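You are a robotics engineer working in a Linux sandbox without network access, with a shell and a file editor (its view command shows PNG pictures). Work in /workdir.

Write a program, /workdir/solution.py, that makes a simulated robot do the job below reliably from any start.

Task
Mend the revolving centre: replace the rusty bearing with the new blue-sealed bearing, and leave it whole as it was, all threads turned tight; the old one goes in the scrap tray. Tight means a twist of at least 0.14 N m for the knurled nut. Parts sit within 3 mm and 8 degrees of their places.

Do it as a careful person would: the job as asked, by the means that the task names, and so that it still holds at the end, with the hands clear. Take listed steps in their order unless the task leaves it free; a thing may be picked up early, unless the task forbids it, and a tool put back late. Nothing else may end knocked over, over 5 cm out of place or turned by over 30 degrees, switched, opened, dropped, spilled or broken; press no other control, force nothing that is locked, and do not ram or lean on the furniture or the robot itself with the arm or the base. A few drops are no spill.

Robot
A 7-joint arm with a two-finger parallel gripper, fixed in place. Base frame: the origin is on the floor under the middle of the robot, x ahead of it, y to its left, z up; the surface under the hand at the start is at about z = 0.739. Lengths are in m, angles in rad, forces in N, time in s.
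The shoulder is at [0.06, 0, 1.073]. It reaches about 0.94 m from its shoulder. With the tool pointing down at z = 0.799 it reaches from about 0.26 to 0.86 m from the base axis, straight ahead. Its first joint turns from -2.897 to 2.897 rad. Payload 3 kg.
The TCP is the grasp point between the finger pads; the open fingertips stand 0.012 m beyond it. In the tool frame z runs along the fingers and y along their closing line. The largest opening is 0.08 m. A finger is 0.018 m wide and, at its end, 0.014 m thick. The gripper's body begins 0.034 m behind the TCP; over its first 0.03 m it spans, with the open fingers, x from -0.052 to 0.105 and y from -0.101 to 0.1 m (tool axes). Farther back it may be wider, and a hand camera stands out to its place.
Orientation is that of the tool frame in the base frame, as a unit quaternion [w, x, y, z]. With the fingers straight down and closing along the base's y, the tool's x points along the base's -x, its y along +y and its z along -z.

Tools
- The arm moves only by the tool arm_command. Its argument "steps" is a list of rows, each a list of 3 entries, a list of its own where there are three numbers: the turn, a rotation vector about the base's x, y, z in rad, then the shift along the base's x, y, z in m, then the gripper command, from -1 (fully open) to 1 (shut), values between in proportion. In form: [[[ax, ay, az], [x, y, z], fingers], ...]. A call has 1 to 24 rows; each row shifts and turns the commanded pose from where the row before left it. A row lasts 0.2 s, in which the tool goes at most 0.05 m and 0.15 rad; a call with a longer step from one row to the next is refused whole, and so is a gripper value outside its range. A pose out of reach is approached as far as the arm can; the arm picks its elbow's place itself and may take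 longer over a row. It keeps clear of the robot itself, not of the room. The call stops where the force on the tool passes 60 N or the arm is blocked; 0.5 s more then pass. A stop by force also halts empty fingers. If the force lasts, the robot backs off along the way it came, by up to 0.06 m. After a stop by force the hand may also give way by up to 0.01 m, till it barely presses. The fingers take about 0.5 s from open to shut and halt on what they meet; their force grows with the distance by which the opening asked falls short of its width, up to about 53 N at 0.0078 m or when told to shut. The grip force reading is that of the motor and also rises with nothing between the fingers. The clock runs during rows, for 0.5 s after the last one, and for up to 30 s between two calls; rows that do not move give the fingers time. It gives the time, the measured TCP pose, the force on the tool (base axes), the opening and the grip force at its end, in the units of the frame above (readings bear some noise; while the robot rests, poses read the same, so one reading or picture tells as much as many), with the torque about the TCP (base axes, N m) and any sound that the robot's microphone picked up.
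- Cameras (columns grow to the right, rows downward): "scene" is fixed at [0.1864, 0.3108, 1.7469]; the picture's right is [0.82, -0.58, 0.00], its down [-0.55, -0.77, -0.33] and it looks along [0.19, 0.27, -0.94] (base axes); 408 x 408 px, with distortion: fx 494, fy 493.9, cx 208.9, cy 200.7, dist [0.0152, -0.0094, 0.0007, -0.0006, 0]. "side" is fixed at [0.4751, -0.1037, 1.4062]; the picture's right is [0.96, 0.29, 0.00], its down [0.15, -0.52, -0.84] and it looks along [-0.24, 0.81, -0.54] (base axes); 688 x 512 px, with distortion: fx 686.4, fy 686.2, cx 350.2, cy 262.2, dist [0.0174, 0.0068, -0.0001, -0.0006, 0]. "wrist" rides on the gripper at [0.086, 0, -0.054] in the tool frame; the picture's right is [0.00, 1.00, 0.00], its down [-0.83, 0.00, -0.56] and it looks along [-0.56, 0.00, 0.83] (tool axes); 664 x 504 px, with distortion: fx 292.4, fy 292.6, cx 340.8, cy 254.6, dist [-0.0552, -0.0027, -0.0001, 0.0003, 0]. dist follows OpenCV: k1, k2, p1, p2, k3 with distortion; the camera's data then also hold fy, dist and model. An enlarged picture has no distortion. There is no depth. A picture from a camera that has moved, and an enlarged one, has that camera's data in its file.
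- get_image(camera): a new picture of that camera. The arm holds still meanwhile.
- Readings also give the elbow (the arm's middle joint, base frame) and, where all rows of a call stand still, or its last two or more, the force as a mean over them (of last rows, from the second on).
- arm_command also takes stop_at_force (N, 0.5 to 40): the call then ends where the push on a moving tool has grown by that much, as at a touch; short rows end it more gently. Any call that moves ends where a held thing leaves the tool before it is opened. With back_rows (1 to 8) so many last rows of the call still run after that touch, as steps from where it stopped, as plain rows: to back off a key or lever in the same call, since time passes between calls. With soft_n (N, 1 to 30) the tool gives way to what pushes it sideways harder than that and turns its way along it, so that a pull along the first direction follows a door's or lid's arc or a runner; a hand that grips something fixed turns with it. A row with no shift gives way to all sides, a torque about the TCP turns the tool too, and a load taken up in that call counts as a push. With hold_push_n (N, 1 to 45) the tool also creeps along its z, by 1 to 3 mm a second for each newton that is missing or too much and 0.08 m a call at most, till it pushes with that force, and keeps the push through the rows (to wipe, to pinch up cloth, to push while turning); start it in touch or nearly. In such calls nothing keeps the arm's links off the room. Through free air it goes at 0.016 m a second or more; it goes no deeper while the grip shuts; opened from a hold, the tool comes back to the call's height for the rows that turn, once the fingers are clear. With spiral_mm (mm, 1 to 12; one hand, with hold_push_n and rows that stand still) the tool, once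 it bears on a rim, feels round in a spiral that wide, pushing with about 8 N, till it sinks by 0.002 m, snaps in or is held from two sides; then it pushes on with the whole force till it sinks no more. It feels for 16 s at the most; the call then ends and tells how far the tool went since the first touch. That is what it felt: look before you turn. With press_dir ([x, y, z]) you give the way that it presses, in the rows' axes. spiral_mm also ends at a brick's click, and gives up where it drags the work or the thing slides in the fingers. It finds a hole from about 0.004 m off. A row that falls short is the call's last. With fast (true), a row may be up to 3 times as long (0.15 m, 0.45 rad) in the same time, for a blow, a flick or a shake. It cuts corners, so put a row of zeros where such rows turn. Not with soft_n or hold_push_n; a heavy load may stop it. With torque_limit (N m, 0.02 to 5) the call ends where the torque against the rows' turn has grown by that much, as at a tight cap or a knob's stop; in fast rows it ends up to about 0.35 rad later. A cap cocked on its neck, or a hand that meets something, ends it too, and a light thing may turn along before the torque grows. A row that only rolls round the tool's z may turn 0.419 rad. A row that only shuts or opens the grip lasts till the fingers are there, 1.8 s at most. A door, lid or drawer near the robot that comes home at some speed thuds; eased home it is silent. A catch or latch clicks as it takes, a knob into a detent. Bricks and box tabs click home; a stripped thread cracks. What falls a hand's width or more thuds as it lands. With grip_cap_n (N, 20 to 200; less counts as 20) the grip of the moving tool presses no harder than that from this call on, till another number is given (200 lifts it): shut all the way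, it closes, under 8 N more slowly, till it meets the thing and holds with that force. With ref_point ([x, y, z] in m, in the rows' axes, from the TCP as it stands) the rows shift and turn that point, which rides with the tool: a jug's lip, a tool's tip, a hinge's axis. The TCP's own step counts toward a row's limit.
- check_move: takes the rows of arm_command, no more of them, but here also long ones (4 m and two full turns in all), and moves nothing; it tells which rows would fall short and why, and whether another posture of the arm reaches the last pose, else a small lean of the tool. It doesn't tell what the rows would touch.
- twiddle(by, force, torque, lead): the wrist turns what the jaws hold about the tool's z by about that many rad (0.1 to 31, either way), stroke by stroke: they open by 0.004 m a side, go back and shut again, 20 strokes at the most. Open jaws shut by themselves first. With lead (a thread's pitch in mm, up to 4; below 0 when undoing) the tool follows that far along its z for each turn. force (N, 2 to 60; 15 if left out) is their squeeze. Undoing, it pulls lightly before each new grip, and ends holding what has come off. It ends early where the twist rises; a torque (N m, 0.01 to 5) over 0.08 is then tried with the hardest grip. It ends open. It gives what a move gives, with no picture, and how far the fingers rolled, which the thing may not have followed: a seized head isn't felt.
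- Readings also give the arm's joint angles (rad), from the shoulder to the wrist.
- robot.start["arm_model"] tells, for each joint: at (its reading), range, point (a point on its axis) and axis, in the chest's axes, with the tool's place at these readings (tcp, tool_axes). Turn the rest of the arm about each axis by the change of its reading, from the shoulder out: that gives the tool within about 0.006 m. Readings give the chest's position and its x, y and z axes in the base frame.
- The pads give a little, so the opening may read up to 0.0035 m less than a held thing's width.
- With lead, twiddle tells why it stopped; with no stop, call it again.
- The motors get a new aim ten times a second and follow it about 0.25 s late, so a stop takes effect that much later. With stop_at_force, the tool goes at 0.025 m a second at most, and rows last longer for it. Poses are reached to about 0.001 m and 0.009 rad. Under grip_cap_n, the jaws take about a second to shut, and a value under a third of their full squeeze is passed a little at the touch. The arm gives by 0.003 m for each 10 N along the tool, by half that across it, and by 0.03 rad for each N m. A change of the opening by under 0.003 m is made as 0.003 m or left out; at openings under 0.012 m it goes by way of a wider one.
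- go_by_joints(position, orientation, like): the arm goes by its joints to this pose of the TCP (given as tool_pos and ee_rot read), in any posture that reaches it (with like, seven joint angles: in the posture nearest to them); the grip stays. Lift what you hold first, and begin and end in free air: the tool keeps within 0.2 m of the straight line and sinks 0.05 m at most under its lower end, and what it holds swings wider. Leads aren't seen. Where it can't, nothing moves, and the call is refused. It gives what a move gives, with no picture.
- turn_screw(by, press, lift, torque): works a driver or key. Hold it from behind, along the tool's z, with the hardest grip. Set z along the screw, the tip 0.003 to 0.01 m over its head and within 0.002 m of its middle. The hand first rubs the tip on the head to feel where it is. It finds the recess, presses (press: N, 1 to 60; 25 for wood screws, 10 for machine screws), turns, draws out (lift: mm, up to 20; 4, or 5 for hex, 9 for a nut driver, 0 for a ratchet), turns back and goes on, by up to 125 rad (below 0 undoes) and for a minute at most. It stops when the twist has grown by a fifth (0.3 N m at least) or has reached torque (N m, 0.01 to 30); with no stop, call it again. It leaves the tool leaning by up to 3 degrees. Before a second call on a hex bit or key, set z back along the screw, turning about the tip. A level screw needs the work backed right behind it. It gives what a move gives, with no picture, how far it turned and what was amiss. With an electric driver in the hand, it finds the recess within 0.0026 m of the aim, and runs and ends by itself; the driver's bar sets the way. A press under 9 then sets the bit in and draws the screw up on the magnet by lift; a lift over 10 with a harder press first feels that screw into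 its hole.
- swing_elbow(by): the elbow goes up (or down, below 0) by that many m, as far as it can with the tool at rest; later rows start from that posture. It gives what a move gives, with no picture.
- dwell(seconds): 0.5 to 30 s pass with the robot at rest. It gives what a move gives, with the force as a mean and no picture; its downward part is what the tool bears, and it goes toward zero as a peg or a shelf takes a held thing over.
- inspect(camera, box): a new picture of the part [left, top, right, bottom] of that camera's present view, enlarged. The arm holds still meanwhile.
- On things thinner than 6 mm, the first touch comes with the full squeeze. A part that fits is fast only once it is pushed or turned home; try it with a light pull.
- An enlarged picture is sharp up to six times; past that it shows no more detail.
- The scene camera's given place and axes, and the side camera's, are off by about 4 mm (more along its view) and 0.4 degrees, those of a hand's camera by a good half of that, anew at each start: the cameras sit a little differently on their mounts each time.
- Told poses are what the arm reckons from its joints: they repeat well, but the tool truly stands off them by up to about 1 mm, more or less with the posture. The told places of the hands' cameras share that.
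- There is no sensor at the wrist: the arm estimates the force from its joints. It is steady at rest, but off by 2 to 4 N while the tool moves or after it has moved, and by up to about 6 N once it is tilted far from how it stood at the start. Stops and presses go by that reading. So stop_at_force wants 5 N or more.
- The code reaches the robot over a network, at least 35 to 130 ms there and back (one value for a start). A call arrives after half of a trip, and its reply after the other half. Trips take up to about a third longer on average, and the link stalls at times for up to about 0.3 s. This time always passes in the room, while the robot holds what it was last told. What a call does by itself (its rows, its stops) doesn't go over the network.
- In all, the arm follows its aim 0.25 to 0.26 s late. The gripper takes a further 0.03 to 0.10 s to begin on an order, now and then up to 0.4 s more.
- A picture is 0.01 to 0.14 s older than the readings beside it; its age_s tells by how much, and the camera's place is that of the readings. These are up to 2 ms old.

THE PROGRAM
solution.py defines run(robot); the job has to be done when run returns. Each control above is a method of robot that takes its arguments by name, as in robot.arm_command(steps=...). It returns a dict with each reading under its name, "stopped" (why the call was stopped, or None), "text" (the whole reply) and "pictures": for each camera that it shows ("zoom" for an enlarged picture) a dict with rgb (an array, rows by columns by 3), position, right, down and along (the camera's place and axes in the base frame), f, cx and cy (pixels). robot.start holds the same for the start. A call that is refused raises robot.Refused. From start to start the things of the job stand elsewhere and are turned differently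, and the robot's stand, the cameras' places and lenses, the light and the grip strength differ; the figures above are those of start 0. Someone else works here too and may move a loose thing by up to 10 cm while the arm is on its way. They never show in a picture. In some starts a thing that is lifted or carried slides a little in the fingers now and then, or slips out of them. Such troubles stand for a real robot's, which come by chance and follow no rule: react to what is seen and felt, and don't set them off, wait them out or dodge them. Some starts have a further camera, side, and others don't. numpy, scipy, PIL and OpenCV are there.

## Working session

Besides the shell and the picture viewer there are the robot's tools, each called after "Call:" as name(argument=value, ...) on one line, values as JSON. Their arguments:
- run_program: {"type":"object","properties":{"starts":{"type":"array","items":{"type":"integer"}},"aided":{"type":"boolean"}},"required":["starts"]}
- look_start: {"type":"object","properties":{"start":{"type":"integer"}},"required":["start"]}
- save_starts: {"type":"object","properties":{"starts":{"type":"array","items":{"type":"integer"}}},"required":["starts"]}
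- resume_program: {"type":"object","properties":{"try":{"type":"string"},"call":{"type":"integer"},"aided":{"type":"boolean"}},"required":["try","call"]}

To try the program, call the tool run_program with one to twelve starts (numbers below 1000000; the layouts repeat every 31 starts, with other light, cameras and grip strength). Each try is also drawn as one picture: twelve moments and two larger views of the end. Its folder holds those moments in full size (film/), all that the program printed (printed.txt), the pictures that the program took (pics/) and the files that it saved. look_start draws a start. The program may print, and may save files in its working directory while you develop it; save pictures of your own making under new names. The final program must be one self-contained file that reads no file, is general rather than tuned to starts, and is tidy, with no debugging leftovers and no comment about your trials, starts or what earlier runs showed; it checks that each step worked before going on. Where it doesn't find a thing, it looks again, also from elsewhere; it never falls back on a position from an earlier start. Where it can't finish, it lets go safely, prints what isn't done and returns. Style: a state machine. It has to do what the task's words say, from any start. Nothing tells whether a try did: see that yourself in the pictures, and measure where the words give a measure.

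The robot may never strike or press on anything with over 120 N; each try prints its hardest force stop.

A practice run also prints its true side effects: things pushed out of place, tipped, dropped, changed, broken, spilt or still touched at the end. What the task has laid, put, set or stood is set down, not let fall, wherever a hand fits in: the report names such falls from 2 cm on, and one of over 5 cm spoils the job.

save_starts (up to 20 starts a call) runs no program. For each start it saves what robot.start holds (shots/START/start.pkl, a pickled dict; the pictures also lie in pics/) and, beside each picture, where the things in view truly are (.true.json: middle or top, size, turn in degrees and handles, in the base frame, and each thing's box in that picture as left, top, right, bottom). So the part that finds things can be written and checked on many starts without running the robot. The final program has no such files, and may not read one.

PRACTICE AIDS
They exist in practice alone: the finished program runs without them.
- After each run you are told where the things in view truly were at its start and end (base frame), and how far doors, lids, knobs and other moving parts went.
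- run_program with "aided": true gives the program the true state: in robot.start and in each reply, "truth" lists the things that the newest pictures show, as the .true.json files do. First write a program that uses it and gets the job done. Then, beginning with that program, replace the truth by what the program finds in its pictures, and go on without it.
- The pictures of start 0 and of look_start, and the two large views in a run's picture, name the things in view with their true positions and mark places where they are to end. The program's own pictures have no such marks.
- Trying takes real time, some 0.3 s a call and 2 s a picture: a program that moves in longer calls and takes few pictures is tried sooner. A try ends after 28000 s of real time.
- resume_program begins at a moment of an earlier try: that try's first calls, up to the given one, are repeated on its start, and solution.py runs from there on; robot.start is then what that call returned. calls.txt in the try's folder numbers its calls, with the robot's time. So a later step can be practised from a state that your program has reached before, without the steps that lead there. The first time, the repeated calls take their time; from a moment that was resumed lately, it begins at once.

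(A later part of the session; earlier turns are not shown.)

View /workdir/m.png

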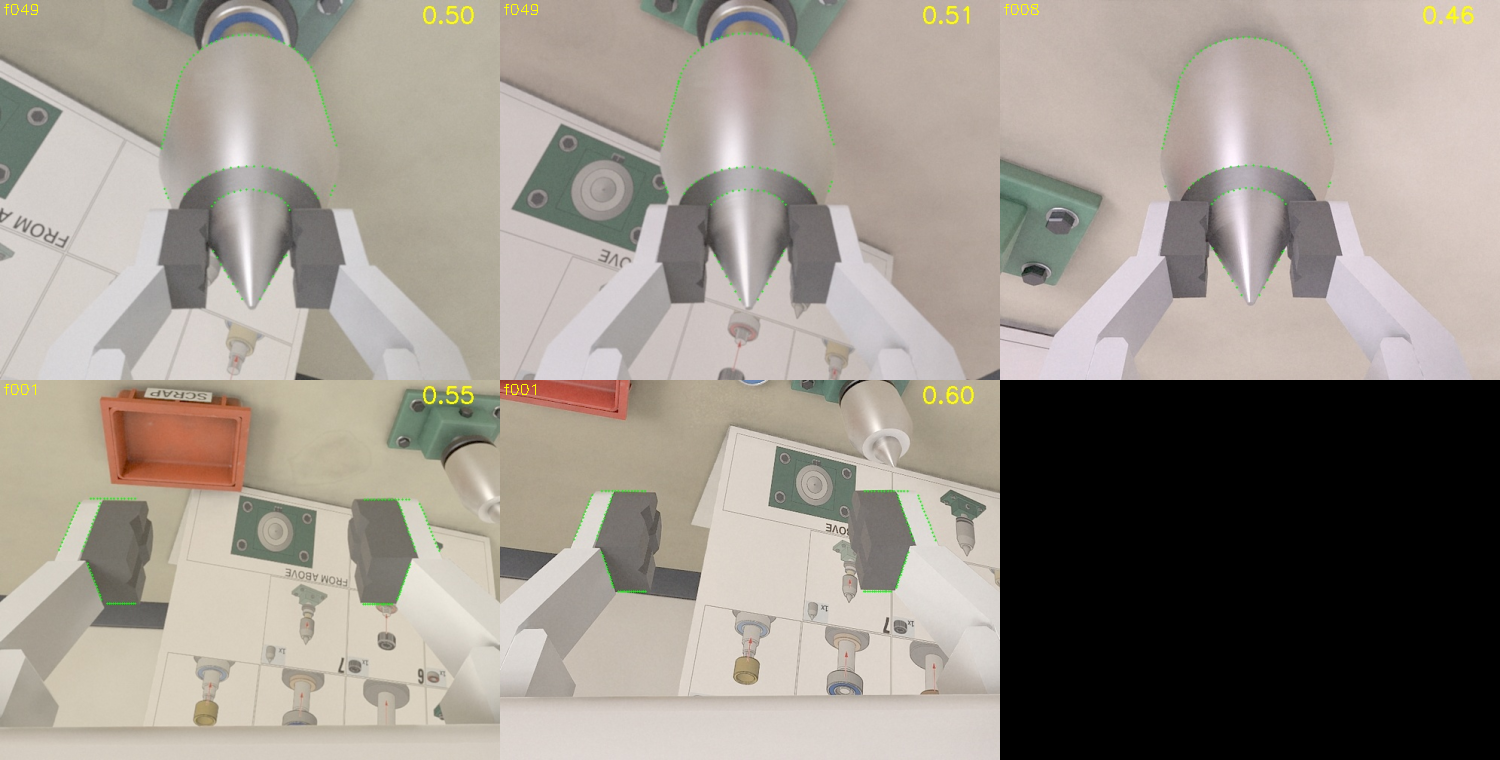

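```bash
cd /workdir && cat dev/build.sh && cat src/00_head.py src/10_shapes.py src/20_vision.py
```

```text
#!/bin/sh
# usage: build.sh final | dbg [verbose 0/1] [extra file]
cd /workdir; cat src/*.py > solution.py
if [ "$1" != final ]; then
  printf '\n\nimport builtins as _b\n_LOG=open("log.txt","w")\ndef print(*a):\n    _b.print(*a,file=_LOG,flush=True)\n    if str(a[0]).split(" ")[0] in ("The","Stopping:","EXC") and "slipped" not in str(a[0]) and "twists" not in str(a[0]): _b.print(*a)\n' >> solution.py
  sed "s/= VERBOSE/= ${2:-1}/" dev/dbg.py >> solution.py; [ -n "$3" ] && cat "$3" >> solution.py
fi
python3 -m py_compile solution.py && wc -l solution.py
"""Mend the revolving centre: change its rusty bearing for the blue-sealed one.

A state machine takes the head, nut, red bearing and spacer off the spindle and parks them, lays the
rusty bearing in the scrap tray, and builds the centre up again round the new bearing. Every part is
measured by fitting its shape to the edges in the hand camera's pictures: before it is gripped, in
the hand, and after it is let go. Lengths are in metres; shapes are described in millimetres.
"""
from collections import namedtuple
from copy import copy
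from enum import Enum, auto
from itertools import chain, product

import cv2
import numpy as np
from scipy.linalg import eigvalsh
from scipy.optimize import minimize
from scipy.spatial import cKDTree
from scipy.spatial.transform import Rotation

MM = 1e-3
UP = np.array([0.0, 0.0, 1.0])
FLAT = np.array([1.0, 1.0, 0.0])


class Dropped(Exception):
    """The held part has left the fingers."""


class Blocked(Exception):
    """The arm has met something, or can't reach where it was sent."""


class Failure(Exception):
    """The job can't go on."""


# ---------------------------------------------------------------------------------------- geometry

def length(v):
    return np.linalg.norm(v, axis=-1)


def unit(v):
    return v / (length(v)[..., None] + 1e-12)


def wrap(angle, middle=0.0):
    return (angle - middle + np.pi) % (2 * np.pi) - np.pi + middle


def turn(vector):
    return Rotation.from_rotvec(vector).as_matrix()


def turn_vector(matrix):
    return Rotation.from_matrix(matrix).as_rotvec()


def heading(angle):
    return np.stack([np.cos(angle), np.sin(angle), 0 * angle], -1)


def circle(count):
    return heading(np.linspace(0, 2 * np.pi, count, endpoint=False))


def swing(a, b):
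    """The shortest turn that takes direction a to direction b."""
    axis = np.cross(a, b)
    return turn(unit(axis) * np.arctan2(length(axis), a @ b))


def grid(x, y, z, step=1.5 * MM):
    """Points that fill a box of these half sizes round the origin."""
    counts = [int(half / step + 1e-6) for half in (x, y, z)]
    return np.array(list(product(*(range(-n, n + 1) for n in counts)))) * step


class Pose:
    """A rigid placement: position p and axes R (columns)."""

    def __init__(self, p, R=None):
        self.p = np.array(p, float)
        self.R = np.eye(3) if R is None else R

    def __call__(self, points):
        return points @ self.R.T + self.p

    def __matmul__(self, other):
        return Pose(self(other.p), self.R @ other.R)

    def inverse(self):
        return Pose(-self.p @ self.R, self.R.T)

    def local(self, points):
        return (points - self.p) @ self.R

    def shifted(self, by):
        return Pose(self.p + by, self.R)

    def raised_to(self, z):
        return self.shifted(max(0.0, z - self.p[2]) * UP)

    def turned(self, matrix, about):
        return Pose(about + matrix @ (self.p - about), matrix @ self.R)

    @property
    def axis(self):
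        return self.R[:, 2]

    @property
    def tilt(self):
        """Angle between the z axis and the vertical line."""
        return np.arccos(min(1.0, abs(self.R[2, 2])))


# ------------------------------------------------------------------------------------------ shapes

class Turned:
    """A body of revolution about z, with its origin in the middle of its foot.

    outline: (radius, z) of the outside from foot to top. circles: (radius, z) of the edges that show.
    """

    def __init__(self, outline, circles=(), bore=0.0):
        self.outline = np.array(outline, float) * MM
        self.circles = np.array(circles, float) * MM
        self.bore = bore * MM
        self.shaft_end = -np.inf
        self.radius, self.height = self.outline.max(0)
        self.middle = self.height / 2 * UP
        self.size = np.hypot(self.radius, self.height / 2)

    def on_shaft(self, end):
        """The same body with a shaft in its bore up to this z, which hides some of it."""
        shape = copy(self)
        shape.shaft_end = end
        return shape

    def hulls(self):
        return [np.vstack([r * circle(20) + z * UP for r, z in self.outline])]

    def radius_at(self, z):
        return np.interp(z, self.outline[:, 1], self.outline[:, 0], 0, 0)

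    def holds(self, points, skin=0.08 * MM):
        r, z = length(points[..., :2]), points[..., 2]
        outer = np.minimum(self.radius_at(z - skin), self.radius_at(z + skin))
        shaft = (r < self.bore - MM) & (z < self.shaft_end)
        return (r < outer - skin) & (r > self.bore + skin) | shaft

    def distance(self, points):
        """Distance from the outside; the bore counts as filled."""
        r, z = length(points[:, :2]), points[:, 2]
        profile = np.vstack([(0, 0), self.outline, (0, self.height)])
        side = np.diff(profile, axis=0)
        offset = np.c_[r, z][:, None] - profile[:-1]
        share = np.clip(np.sum(offset * side, -1) / np.sum(side * side, -1), 0, 1)
        return length(offset - share[..., None] * side).min(1) * np.where(r < self.radius_at(z), -1, 1)

    def contour(self, eye):
        """Points and directions of the edges that can be seen from the eye."""
        points, directions = [], []
        for r, z in self.circles:
            out = circle(int(2.5 * r / MM) + 16)
            points.append(r * out + z * UP)
            directions.append(np.cross(UP, out))
        for (r0, z0), (r1, z1) in zip(self.outline, self.outline[1:]):
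            if z1 - z0 < 3 * MM:
                continue
            cosine = (r0 + (r1 - r0) / (z1 - z0) * (eye[2] - z0)) / (length(eye[:2]) + 1e-9)
            for side in (-1, 1) if abs(cosine) < 1 else ():
                out = heading(np.arctan2(eye[1], eye[0]) + side * np.arccos(cosine))
                line = np.linspace(r0 * out + z0 * UP, r1 * out + z1 * UP, int((z1 - z0) / (2 * MM)) + 2)
                points.append(line[1:-1])
                directions.append(unit(line[2:] - line[:-2]))
        points, directions = np.vstack(points), np.vstack(directions)
        steps = np.geomspace(0.7 * MM, 70 * MM, 22)[:, None, None]
        seen = ~self.holds(points + steps * unit(eye - points)).any(0)
        return points[seen], directions[seen]


class Boxes:
    """A body made of boxes, each given by its lowest and its highest corner."""

    def __init__(self, *boxes):
        self.boxes = np.array(boxes, float) * MM

    def hulls(self):
        return [np.array(list(product(*box.T))) for box in self.boxes]

    def distance(self, points):
        beyond = np.maximum(self.boxes[:, 0] - points[:, None], points[:, None] - self.boxes[:, 1])
        return (length(np.maximum(beyond, 0)) + np.minimum(beyond.max(-1), 0)).min(1)

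    def surface(self, spacing):
        faces = []
        for low, high in self.boxes:
            lines = [np.linspace(a, b, int((b - a) / spacing) + 2) for a, b in zip(low, high)]
            points = np.array(list(product(*lines)))
            faces.append(points[(np.isclose(points, low) | np.isclose(points, high)).any(1)])
        return np.vstack(faces)


class Wire:
    """Straight edges, each given by its two ends."""

    def __init__(self, edges):
        lines = [np.linspace(a, b, 16) for a, b in edges]
        self.points = np.vstack([line[1:-1] for line in lines])
        self.directions = np.vstack([unit(line[2:] - line[:-2]) for line in lines])

    def contour(self, eye):
        return self.points, self.directions


def ring(radius, bore, height, seal=(), chamfer=0.65):
    """A chamfered ring, alike on both faces; seal: the radii of further circles on them."""
    outline = [(radius - chamfer, 0), (radius, chamfer), (radius, height - chamfer), (radius - chamfer, height)]
    inside = [(bore, chamfer), (bore, height - chamfer)]
    return Turned(outline, outline + inside + list(product(seal, (0, height))), bore + chamfer)


# seat: height of the part's foot over the table when it is fitted. free: the height at which it is
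# clear of that seat. grip: height of the TCP over its foot, and width: its width, in a straight grip.
Part = namedtuple("Part", "name shape seat free grip width")

HEAD = Part("head", Turned([(26.3, 0), (27, 0.7), (27, 40), (19, 57.2), (11, 57.21), (11, 63), (1, 80.7)],
                           [(27, 0.7), (19, 57.2), (11, 57.21)]), 67 * MM, 80 * MM, 70 * MM, 22 * MM)
NUT = Part("knurled nut", ring(12.65, 6.05, 12, [6.75], 0.7), 105 * MM, 111 * MM, 14.5 * MM, 26 * MM)
RED = Part("red-sealed bearing", ring(16, 7.55, 10, (14.2, 9.5)), 95 * MM, 106 * MM, 11 * MM, 32 * MM)
SPACER = Part("spacer", ring(14, 10.1, 16), 79 * MM, 96 * MM, 14.5 * MM, 28 * MM)
RUSTY = Part("rusty bearing", ring(21, 10.1, 12, (18.4, 12.7)), 67 * MM, 96 * MM, 14.5 * MM, 42 * MM)
BLUE = RUSTY._replace(name="blue-sealed bearing")

SPINDLE = Turned([(27, 0), (27, 62), (17, 62.1), (17, 67), (10, 67.1), (10, 94.5), (7.5, 94.6), (6, 113.2)])
FIXTURE = Boxes([(-60, -39, 0), (60, 39, 10)], [(-30, -28, 0), (30, 28, 40)],
                [(-53, -33, 0), (53, 33, 18)], [(-7, -36, 0), (7, 36, 33)])
TRAY_WALLS = Boxes([(-74, -59, 3), (-63, 59, 35)], [(63, -59, 3), (74, 59, 35)],
                   [(-74, -59, 3), (74, -48, 35)], [(-74, 48, 3), (74, 59, 35)])
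TRAY_HULL = np.vstack(Boxes([(-68, -53, 0), (68, 53, 6)], [(-75, -60, 33), (75, 60, 35)]).hulls())
TRAY_FLOOR = 6 * MM

# The leaflet is described in the plane of its sheet, which leans back from the middle of its foot.
LEAFLET = Boxes([(-213, -2, -5), (213, 300, 2)])
LEAFLET_SHEET = Pose(2 * MM * UP, turn([np.radians(62), 0, 0]))
LEAFLET_GREENS = [LEAFLET_SHEET(np.c_[outline, np.zeros(4)] * MM) for outline in (
    [(49, 14), (151, 14), (151, 81), (49, 81)], [(-137, 24), (-85, 13), (-67, 31), (-115, 43)],
    [(-189, 203), (-128, 189), (-108, 211), (-162, 227)])]
LEAFLET_DISC = LEAFLET_SHEET(([100, 47.5, 0] + 23.5 * circle(16)) * MM)

# The hand in the tool frame. A finger's y counts from the face of its pad.
FINGERTIP = 12.2 * MM
FINGER = Boxes([(-9, 0, -6), (9, 14.5, 12.2)], [(-10, 8, -14), (10, 21, -6)], [(-10.5, 12, -34), (10.5, 28, -14)])
PALM = Boxes([(-22, -101, -64), (22, 101, -34)])
HAND_BACK = Boxes([(-30, -101, -100), (30, 101, -64)], [(-52, -20, -90), (-20, 20, -40)],
                  [(20, -8, -92), (70, 8, -56)], [(70, -15, -85), (105, 15, -42)],
                  [(-43, -43, -260), (43, 43, -100)], [(0, -80, -145), (80, 0, -108)])
PAD_EDGES = np.array([[(9, 1, 9.35), (9, 13, 9.35)], [(9, 9.45, 9), (9, 9.45, -5)], [(9, 14.3, 9), (9, 14.3, -5)],
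                      [(8, 8.25, -5.7), (-8, 8.25, -5.7)], [(-9, 0.5, -5.55), (-9, 8, -5.55)]]) * MM
FINGER_POINTS = FINGER.surface(5 * MM)
BODY_POINTS = np.vstack([PALM.surface(8 * MM), HAND_BACK.surface(11 * MM)])


def both_fingers(points, opening):
    """Points of one finger, placed on the two fingers at this opening."""
    points = np.asarray(points) + [0, opening / 2, 0]
    return np.concatenate([points, points * [1, -1, 1]])


# ------------------------------------------------------------------------------------------ vision

Fit = namedtuple("Fit", "pose score")
GOOD_FIT = 0.5      # share of a shape's edges, of whatever direction, that has to show in the picture
SURE_FIT = 0.65
LOOSE = [0.01, 0.01, 0.01, 0.2, 0.2, 0.0]   # slack of a fit that may slide and tilt
NEAR_BY = grid(0.015, 0.015, 0.009)


class View:
    """An enlarged picture (these have no distortion) with its camera."""

    EDGE_TURN = 12.0    # pixels that count as much as half a radian between two edges
    DIRECTIONS = 12

    def __init__(self, picture):
        self.rgb = np.asarray(picture["rgb"], np.float32)
        self.camera = Pose(picture["position"], np.array([picture[k] for k in ("right", "down", "along")], float).T)
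        self.f = picture["f"]
        self.middle = np.array([picture["cx"], picture["cy"]])
        self.hidden = np.zeros(self.rgb.shape[:2], bool)
        self.tool = None
        self._edges = None

    def project(self, points):
        local = self.camera.local(points)
        return self.middle + self.f * local[..., :2] / np.maximum(local[..., 2:], 0.01)

    def on_level(self, pixel, z):
        """Where the ray through a pixel reaches the height z."""
        ray = self.camera.R @ np.r_[(pixel - self.middle) / self.f, 1]
        return self.camera.p + ray * (z - self.camera.p[2]) / min(ray[2], -0.05)

    def scale(self, point):
        """Pixels per metre at a point."""
        return self.f / max(self.camera.local(point)[2], 0.01)

    def silhouette(self, hulls, pose, margin=0):
        """Mask of convex solids, widened by so many pixels."""
        mask = np.zeros(self.hidden.shape, np.uint8)
        for points in hulls:
            outline = cv2.convexHull(np.round(self.project(pose(points)) * 8).astype(np.int32))
            cv2.fillConvexPoly(mask, outline, 1, shift=3)
        return cv2.dilate(mask, np.ones((2 * margin + 1,) * 2, np.uint8)) > 0

    def lookup(self, image, points):
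        """The image's values where these points appear; zero outside the picture."""
        u, v = np.moveaxis(np.round(self.project(points)).astype(int), -1, 0)
        inside = (u >= 0) & (v >= 0) & (u < image.shape[1]) & (v < image.shape[0])
        return inside * image[v * inside, u * inside]

    def gradient(self, blur):
        image = cv2.GaussianBlur(np.sqrt(self.rgb + 10), (0, 0), blur)
        gx, gy = (cv2.Sobel(image, cv2.CV_32F, *order) for order in ((1, 0), (0, 1)))
        strongest = np.argmax(gx * gx + gy * gy, 2)[..., None]
        return [100 * np.take_along_axis(g, strongest, 2)[..., 0] for g in (gx, gy)]

    def edge_key(self, pixels, normals):
        x, y = normals.T
        return np.c_[pixels, self.EDGE_TURN * np.c_[x * x - y * y, 2 * x * y]]

    @property
    def edges(self):
        """Search tree over the picture's edge points and their directions."""
        if self._edges is None:
            gx, gy = self.gradient(1.3)
            floor = max(30.0, 4 * np.percentile(np.hypot(gx, gy), 30))
            found = cv2.Canny(gx.astype(np.int16), gy.astype(np.int16), floor, 1.8 * floor, L2gradient=True)
            v, u = np.nonzero((found > 0) & ~self.hidden)
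            keys = self.edge_key(np.c_[u, v], unit(np.c_[gx[v, u], gy[v, u]]))
            self._edges = cKDTree(np.vstack([keys, np.zeros(4)]))
        return self._edges

    def direction(self, keys):
        return np.arctan2(keys[:, 3], keys[:, 2]) / (2 * np.pi) * self.DIRECTIONS

    def nearness(self, width):
        """For each edge direction a map that is 1 on such edges and 0 from width pixels away."""
        u, v = self.edges.data[:, :2].astype(int).T
        maps = []
        for k in range(self.DIRECTIONS):
            like = (self.direction(self.edges.data) - k + 1) % self.DIRECTIONS < 2
            blank = np.ones(self.hidden.shape, np.uint8)
            blank[v[like], u[like]] = 0
            distance = np.minimum(cv2.distanceTransform(blank, cv2.DIST_L2, 3), width)
            maps.append(np.pad(1 - (distance[1:-1, 1:-1] / width) ** 2, 1))
        return np.array(maps)

    def trace(self, shape, pose):
        """A shape's visible edge points: in space, in the picture, and their normals there."""
        points, directions = shape.contour(pose.local(self.camera.p))
        ahead, points = pose(points + 1e-4 * directions), pose(points)
        pixels, seen = self.project(points), self.lookup(~self.hidden, points)
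        normals = unit(self.project(ahead) - pixels)[:, ::-1] * [1, -1]
        return points[seen], pixels[seen], normals[seen]

    def coloured(self, colour):
        """Mask of what is red, green or blue, compared with the bulk of the picture."""
        r, g, b = np.moveaxis(np.log(cv2.GaussianBlur(self.rgb, (0, 0), 0.8) + 8), 2, 0)
        plain = ~self.hidden & (abs(r - g) < 0.35) & (g >= np.percentile(g, 30))
        red, blue = (c - g - np.median(np.r_[(c - g)[plain], 0]) for c in (r, b))
        masks = {"red": red > 0.45, "green": (red < -0.17) & (blue < 0.35), "blue": blue - red > 0.75}
        return masks[colour] & ~self.hidden

    def blobs(self, mask, z, smallest, largest):
        """Middles, at the height z, of the mask's patches whose extent lies in the given range."""
        mask = cv2.morphologyEx(mask.astype(np.uint8), cv2.MORPH_CLOSE, np.ones((3, 3)))
        spots = []
        for outline in cv2.findContours(mask, cv2.RETR_LIST, cv2.CHAIN_APPROX_SIMPLE)[0]:
            pixel, radius = cv2.minEnclosingCircle(outline)
            spot = self.on_level(np.array(pixel), z)
            if cv2.contourArea(outline, oriented=True) < 0 and smallest < 2 * radius / self.scale(spot) < largest:
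                spots.append(spot)
        return spots


def refine(shape, view, pose, slack):
    """Draw a shape onto the nearest edges. slack: how far it may go along and about its own axes."""
    start = pose
    for width in np.r_[np.geomspace(1.5, 0.25, 9), [0.25] * 3] * MM:
        points, pixels, normals = view.trace(shape, pose)
        sigma = max(1.5, width * view.scale(pose.p))
        distance, index = view.edges.query(view.edge_key(pixels, normals))
        gap = np.sum((view.edges.data[index, :2] - pixels) * normals, 1) / sigma
        weight = np.exp(-0.5 * gap ** 2) * (distance < 2 * sigma + 2)
        along = np.stack([np.sum((view.project(points + 1e-5 * axis) - pixels) * normals, 1) / 1e-5
                          for axis in pose.R.T], 1)
        slope = np.c_[along, np.cross(pose.local(points), along)] / sigma
        gone = np.r_[(pose.p - start.p) @ pose.R, turn_vector(start.R.T @ pose.R)]
        stiffness = 1 / np.maximum(slack, 1e-6) ** 2
        step = np.linalg.solve(slope.T * weight @ slope + np.diag(stiffness), slope.T * weight @ gap - stiffness * gone)
        pose = pose @ Pose(step[:3], turn(step[3:]))
    return Fit(pose, eigvalsh(normals.T * weight @ normals, normals.T @ normals + np.eye(2))[0])


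def match(shape, view, guesses, shifts, slack):
    """Best fit of a shape's edges among the guessed poses, each tried with all the given shifts."""
    nearness = view.nearness(1.2 * MM * view.scale(guesses[0].p) + 1)
    trials = []
    for guess in guesses:
        points, pixels, normals = view.trace(shape, guess)
        some = slice(None, None, len(points) // 80 + 1)
        k = np.round(view.direction(view.edge_key(pixels, normals)[some])).astype(int) % view.DIRECTIONS
        u, v = np.moveaxis(np.round(view.project(points[some] + shifts[:, None])).astype(int), -1, 0)
        total = nearness[k, v.clip(0, nearness.shape[1] - 1), u.clip(0, nearness.shape[2] - 1)].sum(1)
        for _ in range(4):
            best = np.argmax(total)
            trials.append(Fit(guess.shifted(shifts[best]), total[best] / max(len(k), 30)))
            total[length(shifts - shifts[best]) < 2.5 * MM] = -1
    trials.sort(key=lambda trial: -trial.score)
    return max((refine(shape, view, trial.pose, slack) for trial in trials[:10]), key=lambda fit: fit.score)


def match_colour(view, mask, hulls, guesses, covers=()):
    """Slide and turn a body on the table till its silhouette, less what covers it, lies on the mask."""
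    def moved(guess, x):
        return guess.turned(turn(x[2] * 0.15 * UP), guess(hulls[0].mean(0))).shifted(x * 0.01 * FLAT)

    def overlap(pose):
        shown = view.silhouette(hulls, pose) & ~view.silhouette(covers, pose)
        near = mask & view.silhouette(hulls, pose, int(0.012 * view.scale(pose.p)) + 1)
        whole = max(np.count_nonzero(shown & ~view.hidden | near), 0.4 * np.count_nonzero(shown), 200)
        return np.count_nonzero(shown & mask) / whole

    fits = []
    for guess in sorted(guesses, key=overlap)[-3:]:
        best = minimize(lambda x: -overlap(moved(guess, x)), np.zeros(3), method="Nelder-Mead",
                        options={"initial_simplex": np.eye(4, 3), "xatol": 0.03, "fatol": 0.002})
        fits.append(Fit(moved(guess, best.x), -best.fun))
    return max(fits, key=lambda fit: fit.score, default=Fit(None, 0.0))


class Eyes:
    """Takes enlarged pictures. The hand camera's place is corrected by where it sees the finger pads."""

    def __init__(self, robot, arm):
        self.robot, self.arm = robot, arm
        self.lenses = {name: robot.start["pictures"][name] for name in ("scene", "wrist")}
        self.mount = arm.pose.inverse() @ View(self.lenses["wrist"]).camera
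        self.offset = np.zeros(3)

    def box(self, camera, point, radius):
        """The part of the camera's picture that holds a ball, or None if that is out of sight."""
        lens = View(self.lenses[camera])
        size = np.array(lens.hidden.shape[::-1])
        if point is None:
            return [0, 0, *size.tolist()]
        if camera == "wrist":
            lens.camera = self.arm.pose @ self.mount.shifted(self.offset)
        rim = point + radius * circle(12) @ swing(UP, unit(lens.camera.p - point)).T
        pixels = np.clip(lens.project(rim) - lens.middle, -1.5 * lens.f, 1.5 * lens.f)
        bend = self.lenses[camera].get("dist", [0.0])[0] * (length(pixels) / lens.f) ** 2
        pixels = np.clip(lens.middle + pixels * (1 + bend[:, None]), 0, size).astype(int)
        return np.r_[pixels.min(0), pixels.max(0)].tolist() if np.ptp(pixels, axis=0).min() >= 16 else None

    def look(self, point=None, radius=None, camera="wrist"):
        """A picture of a ball round the point, else of all that the camera sees."""
        box = self.box(camera, point, radius) or self.box(camera, None, None)
        view = View(self.robot.inspect(camera=camera, box=box)["pictures"]["zoom"])
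        if camera == "wrist":
            view.tool = view.camera @ self.mount.inverse()
            view.camera = view.camera.shifted(view.tool.R @ self.offset)
            hand = [*both_fingers(FINGER.hulls(), self.arm.opening), *PALM.hulls()]
            view.hidden = view.silhouette(hand, view.tool, 2)
        return view

    def calibrate(self):
        self.offset = np.zeros(3)
        view = self.look(self.arm.pose.p, self.arm.opening / 2 + 0.018)
        view.hidden[:] = False
        pads = Wire(both_fingers(PAD_EDGES, self.arm.opening))
        fit = match(pads, view, [view.tool], grid(0.012, 0.012, 0.012), [0.01] * 3 + [0] * 3)
        self.offset = -view.tool.local(fit.pose.p)
        return fit.score > 0.55
```

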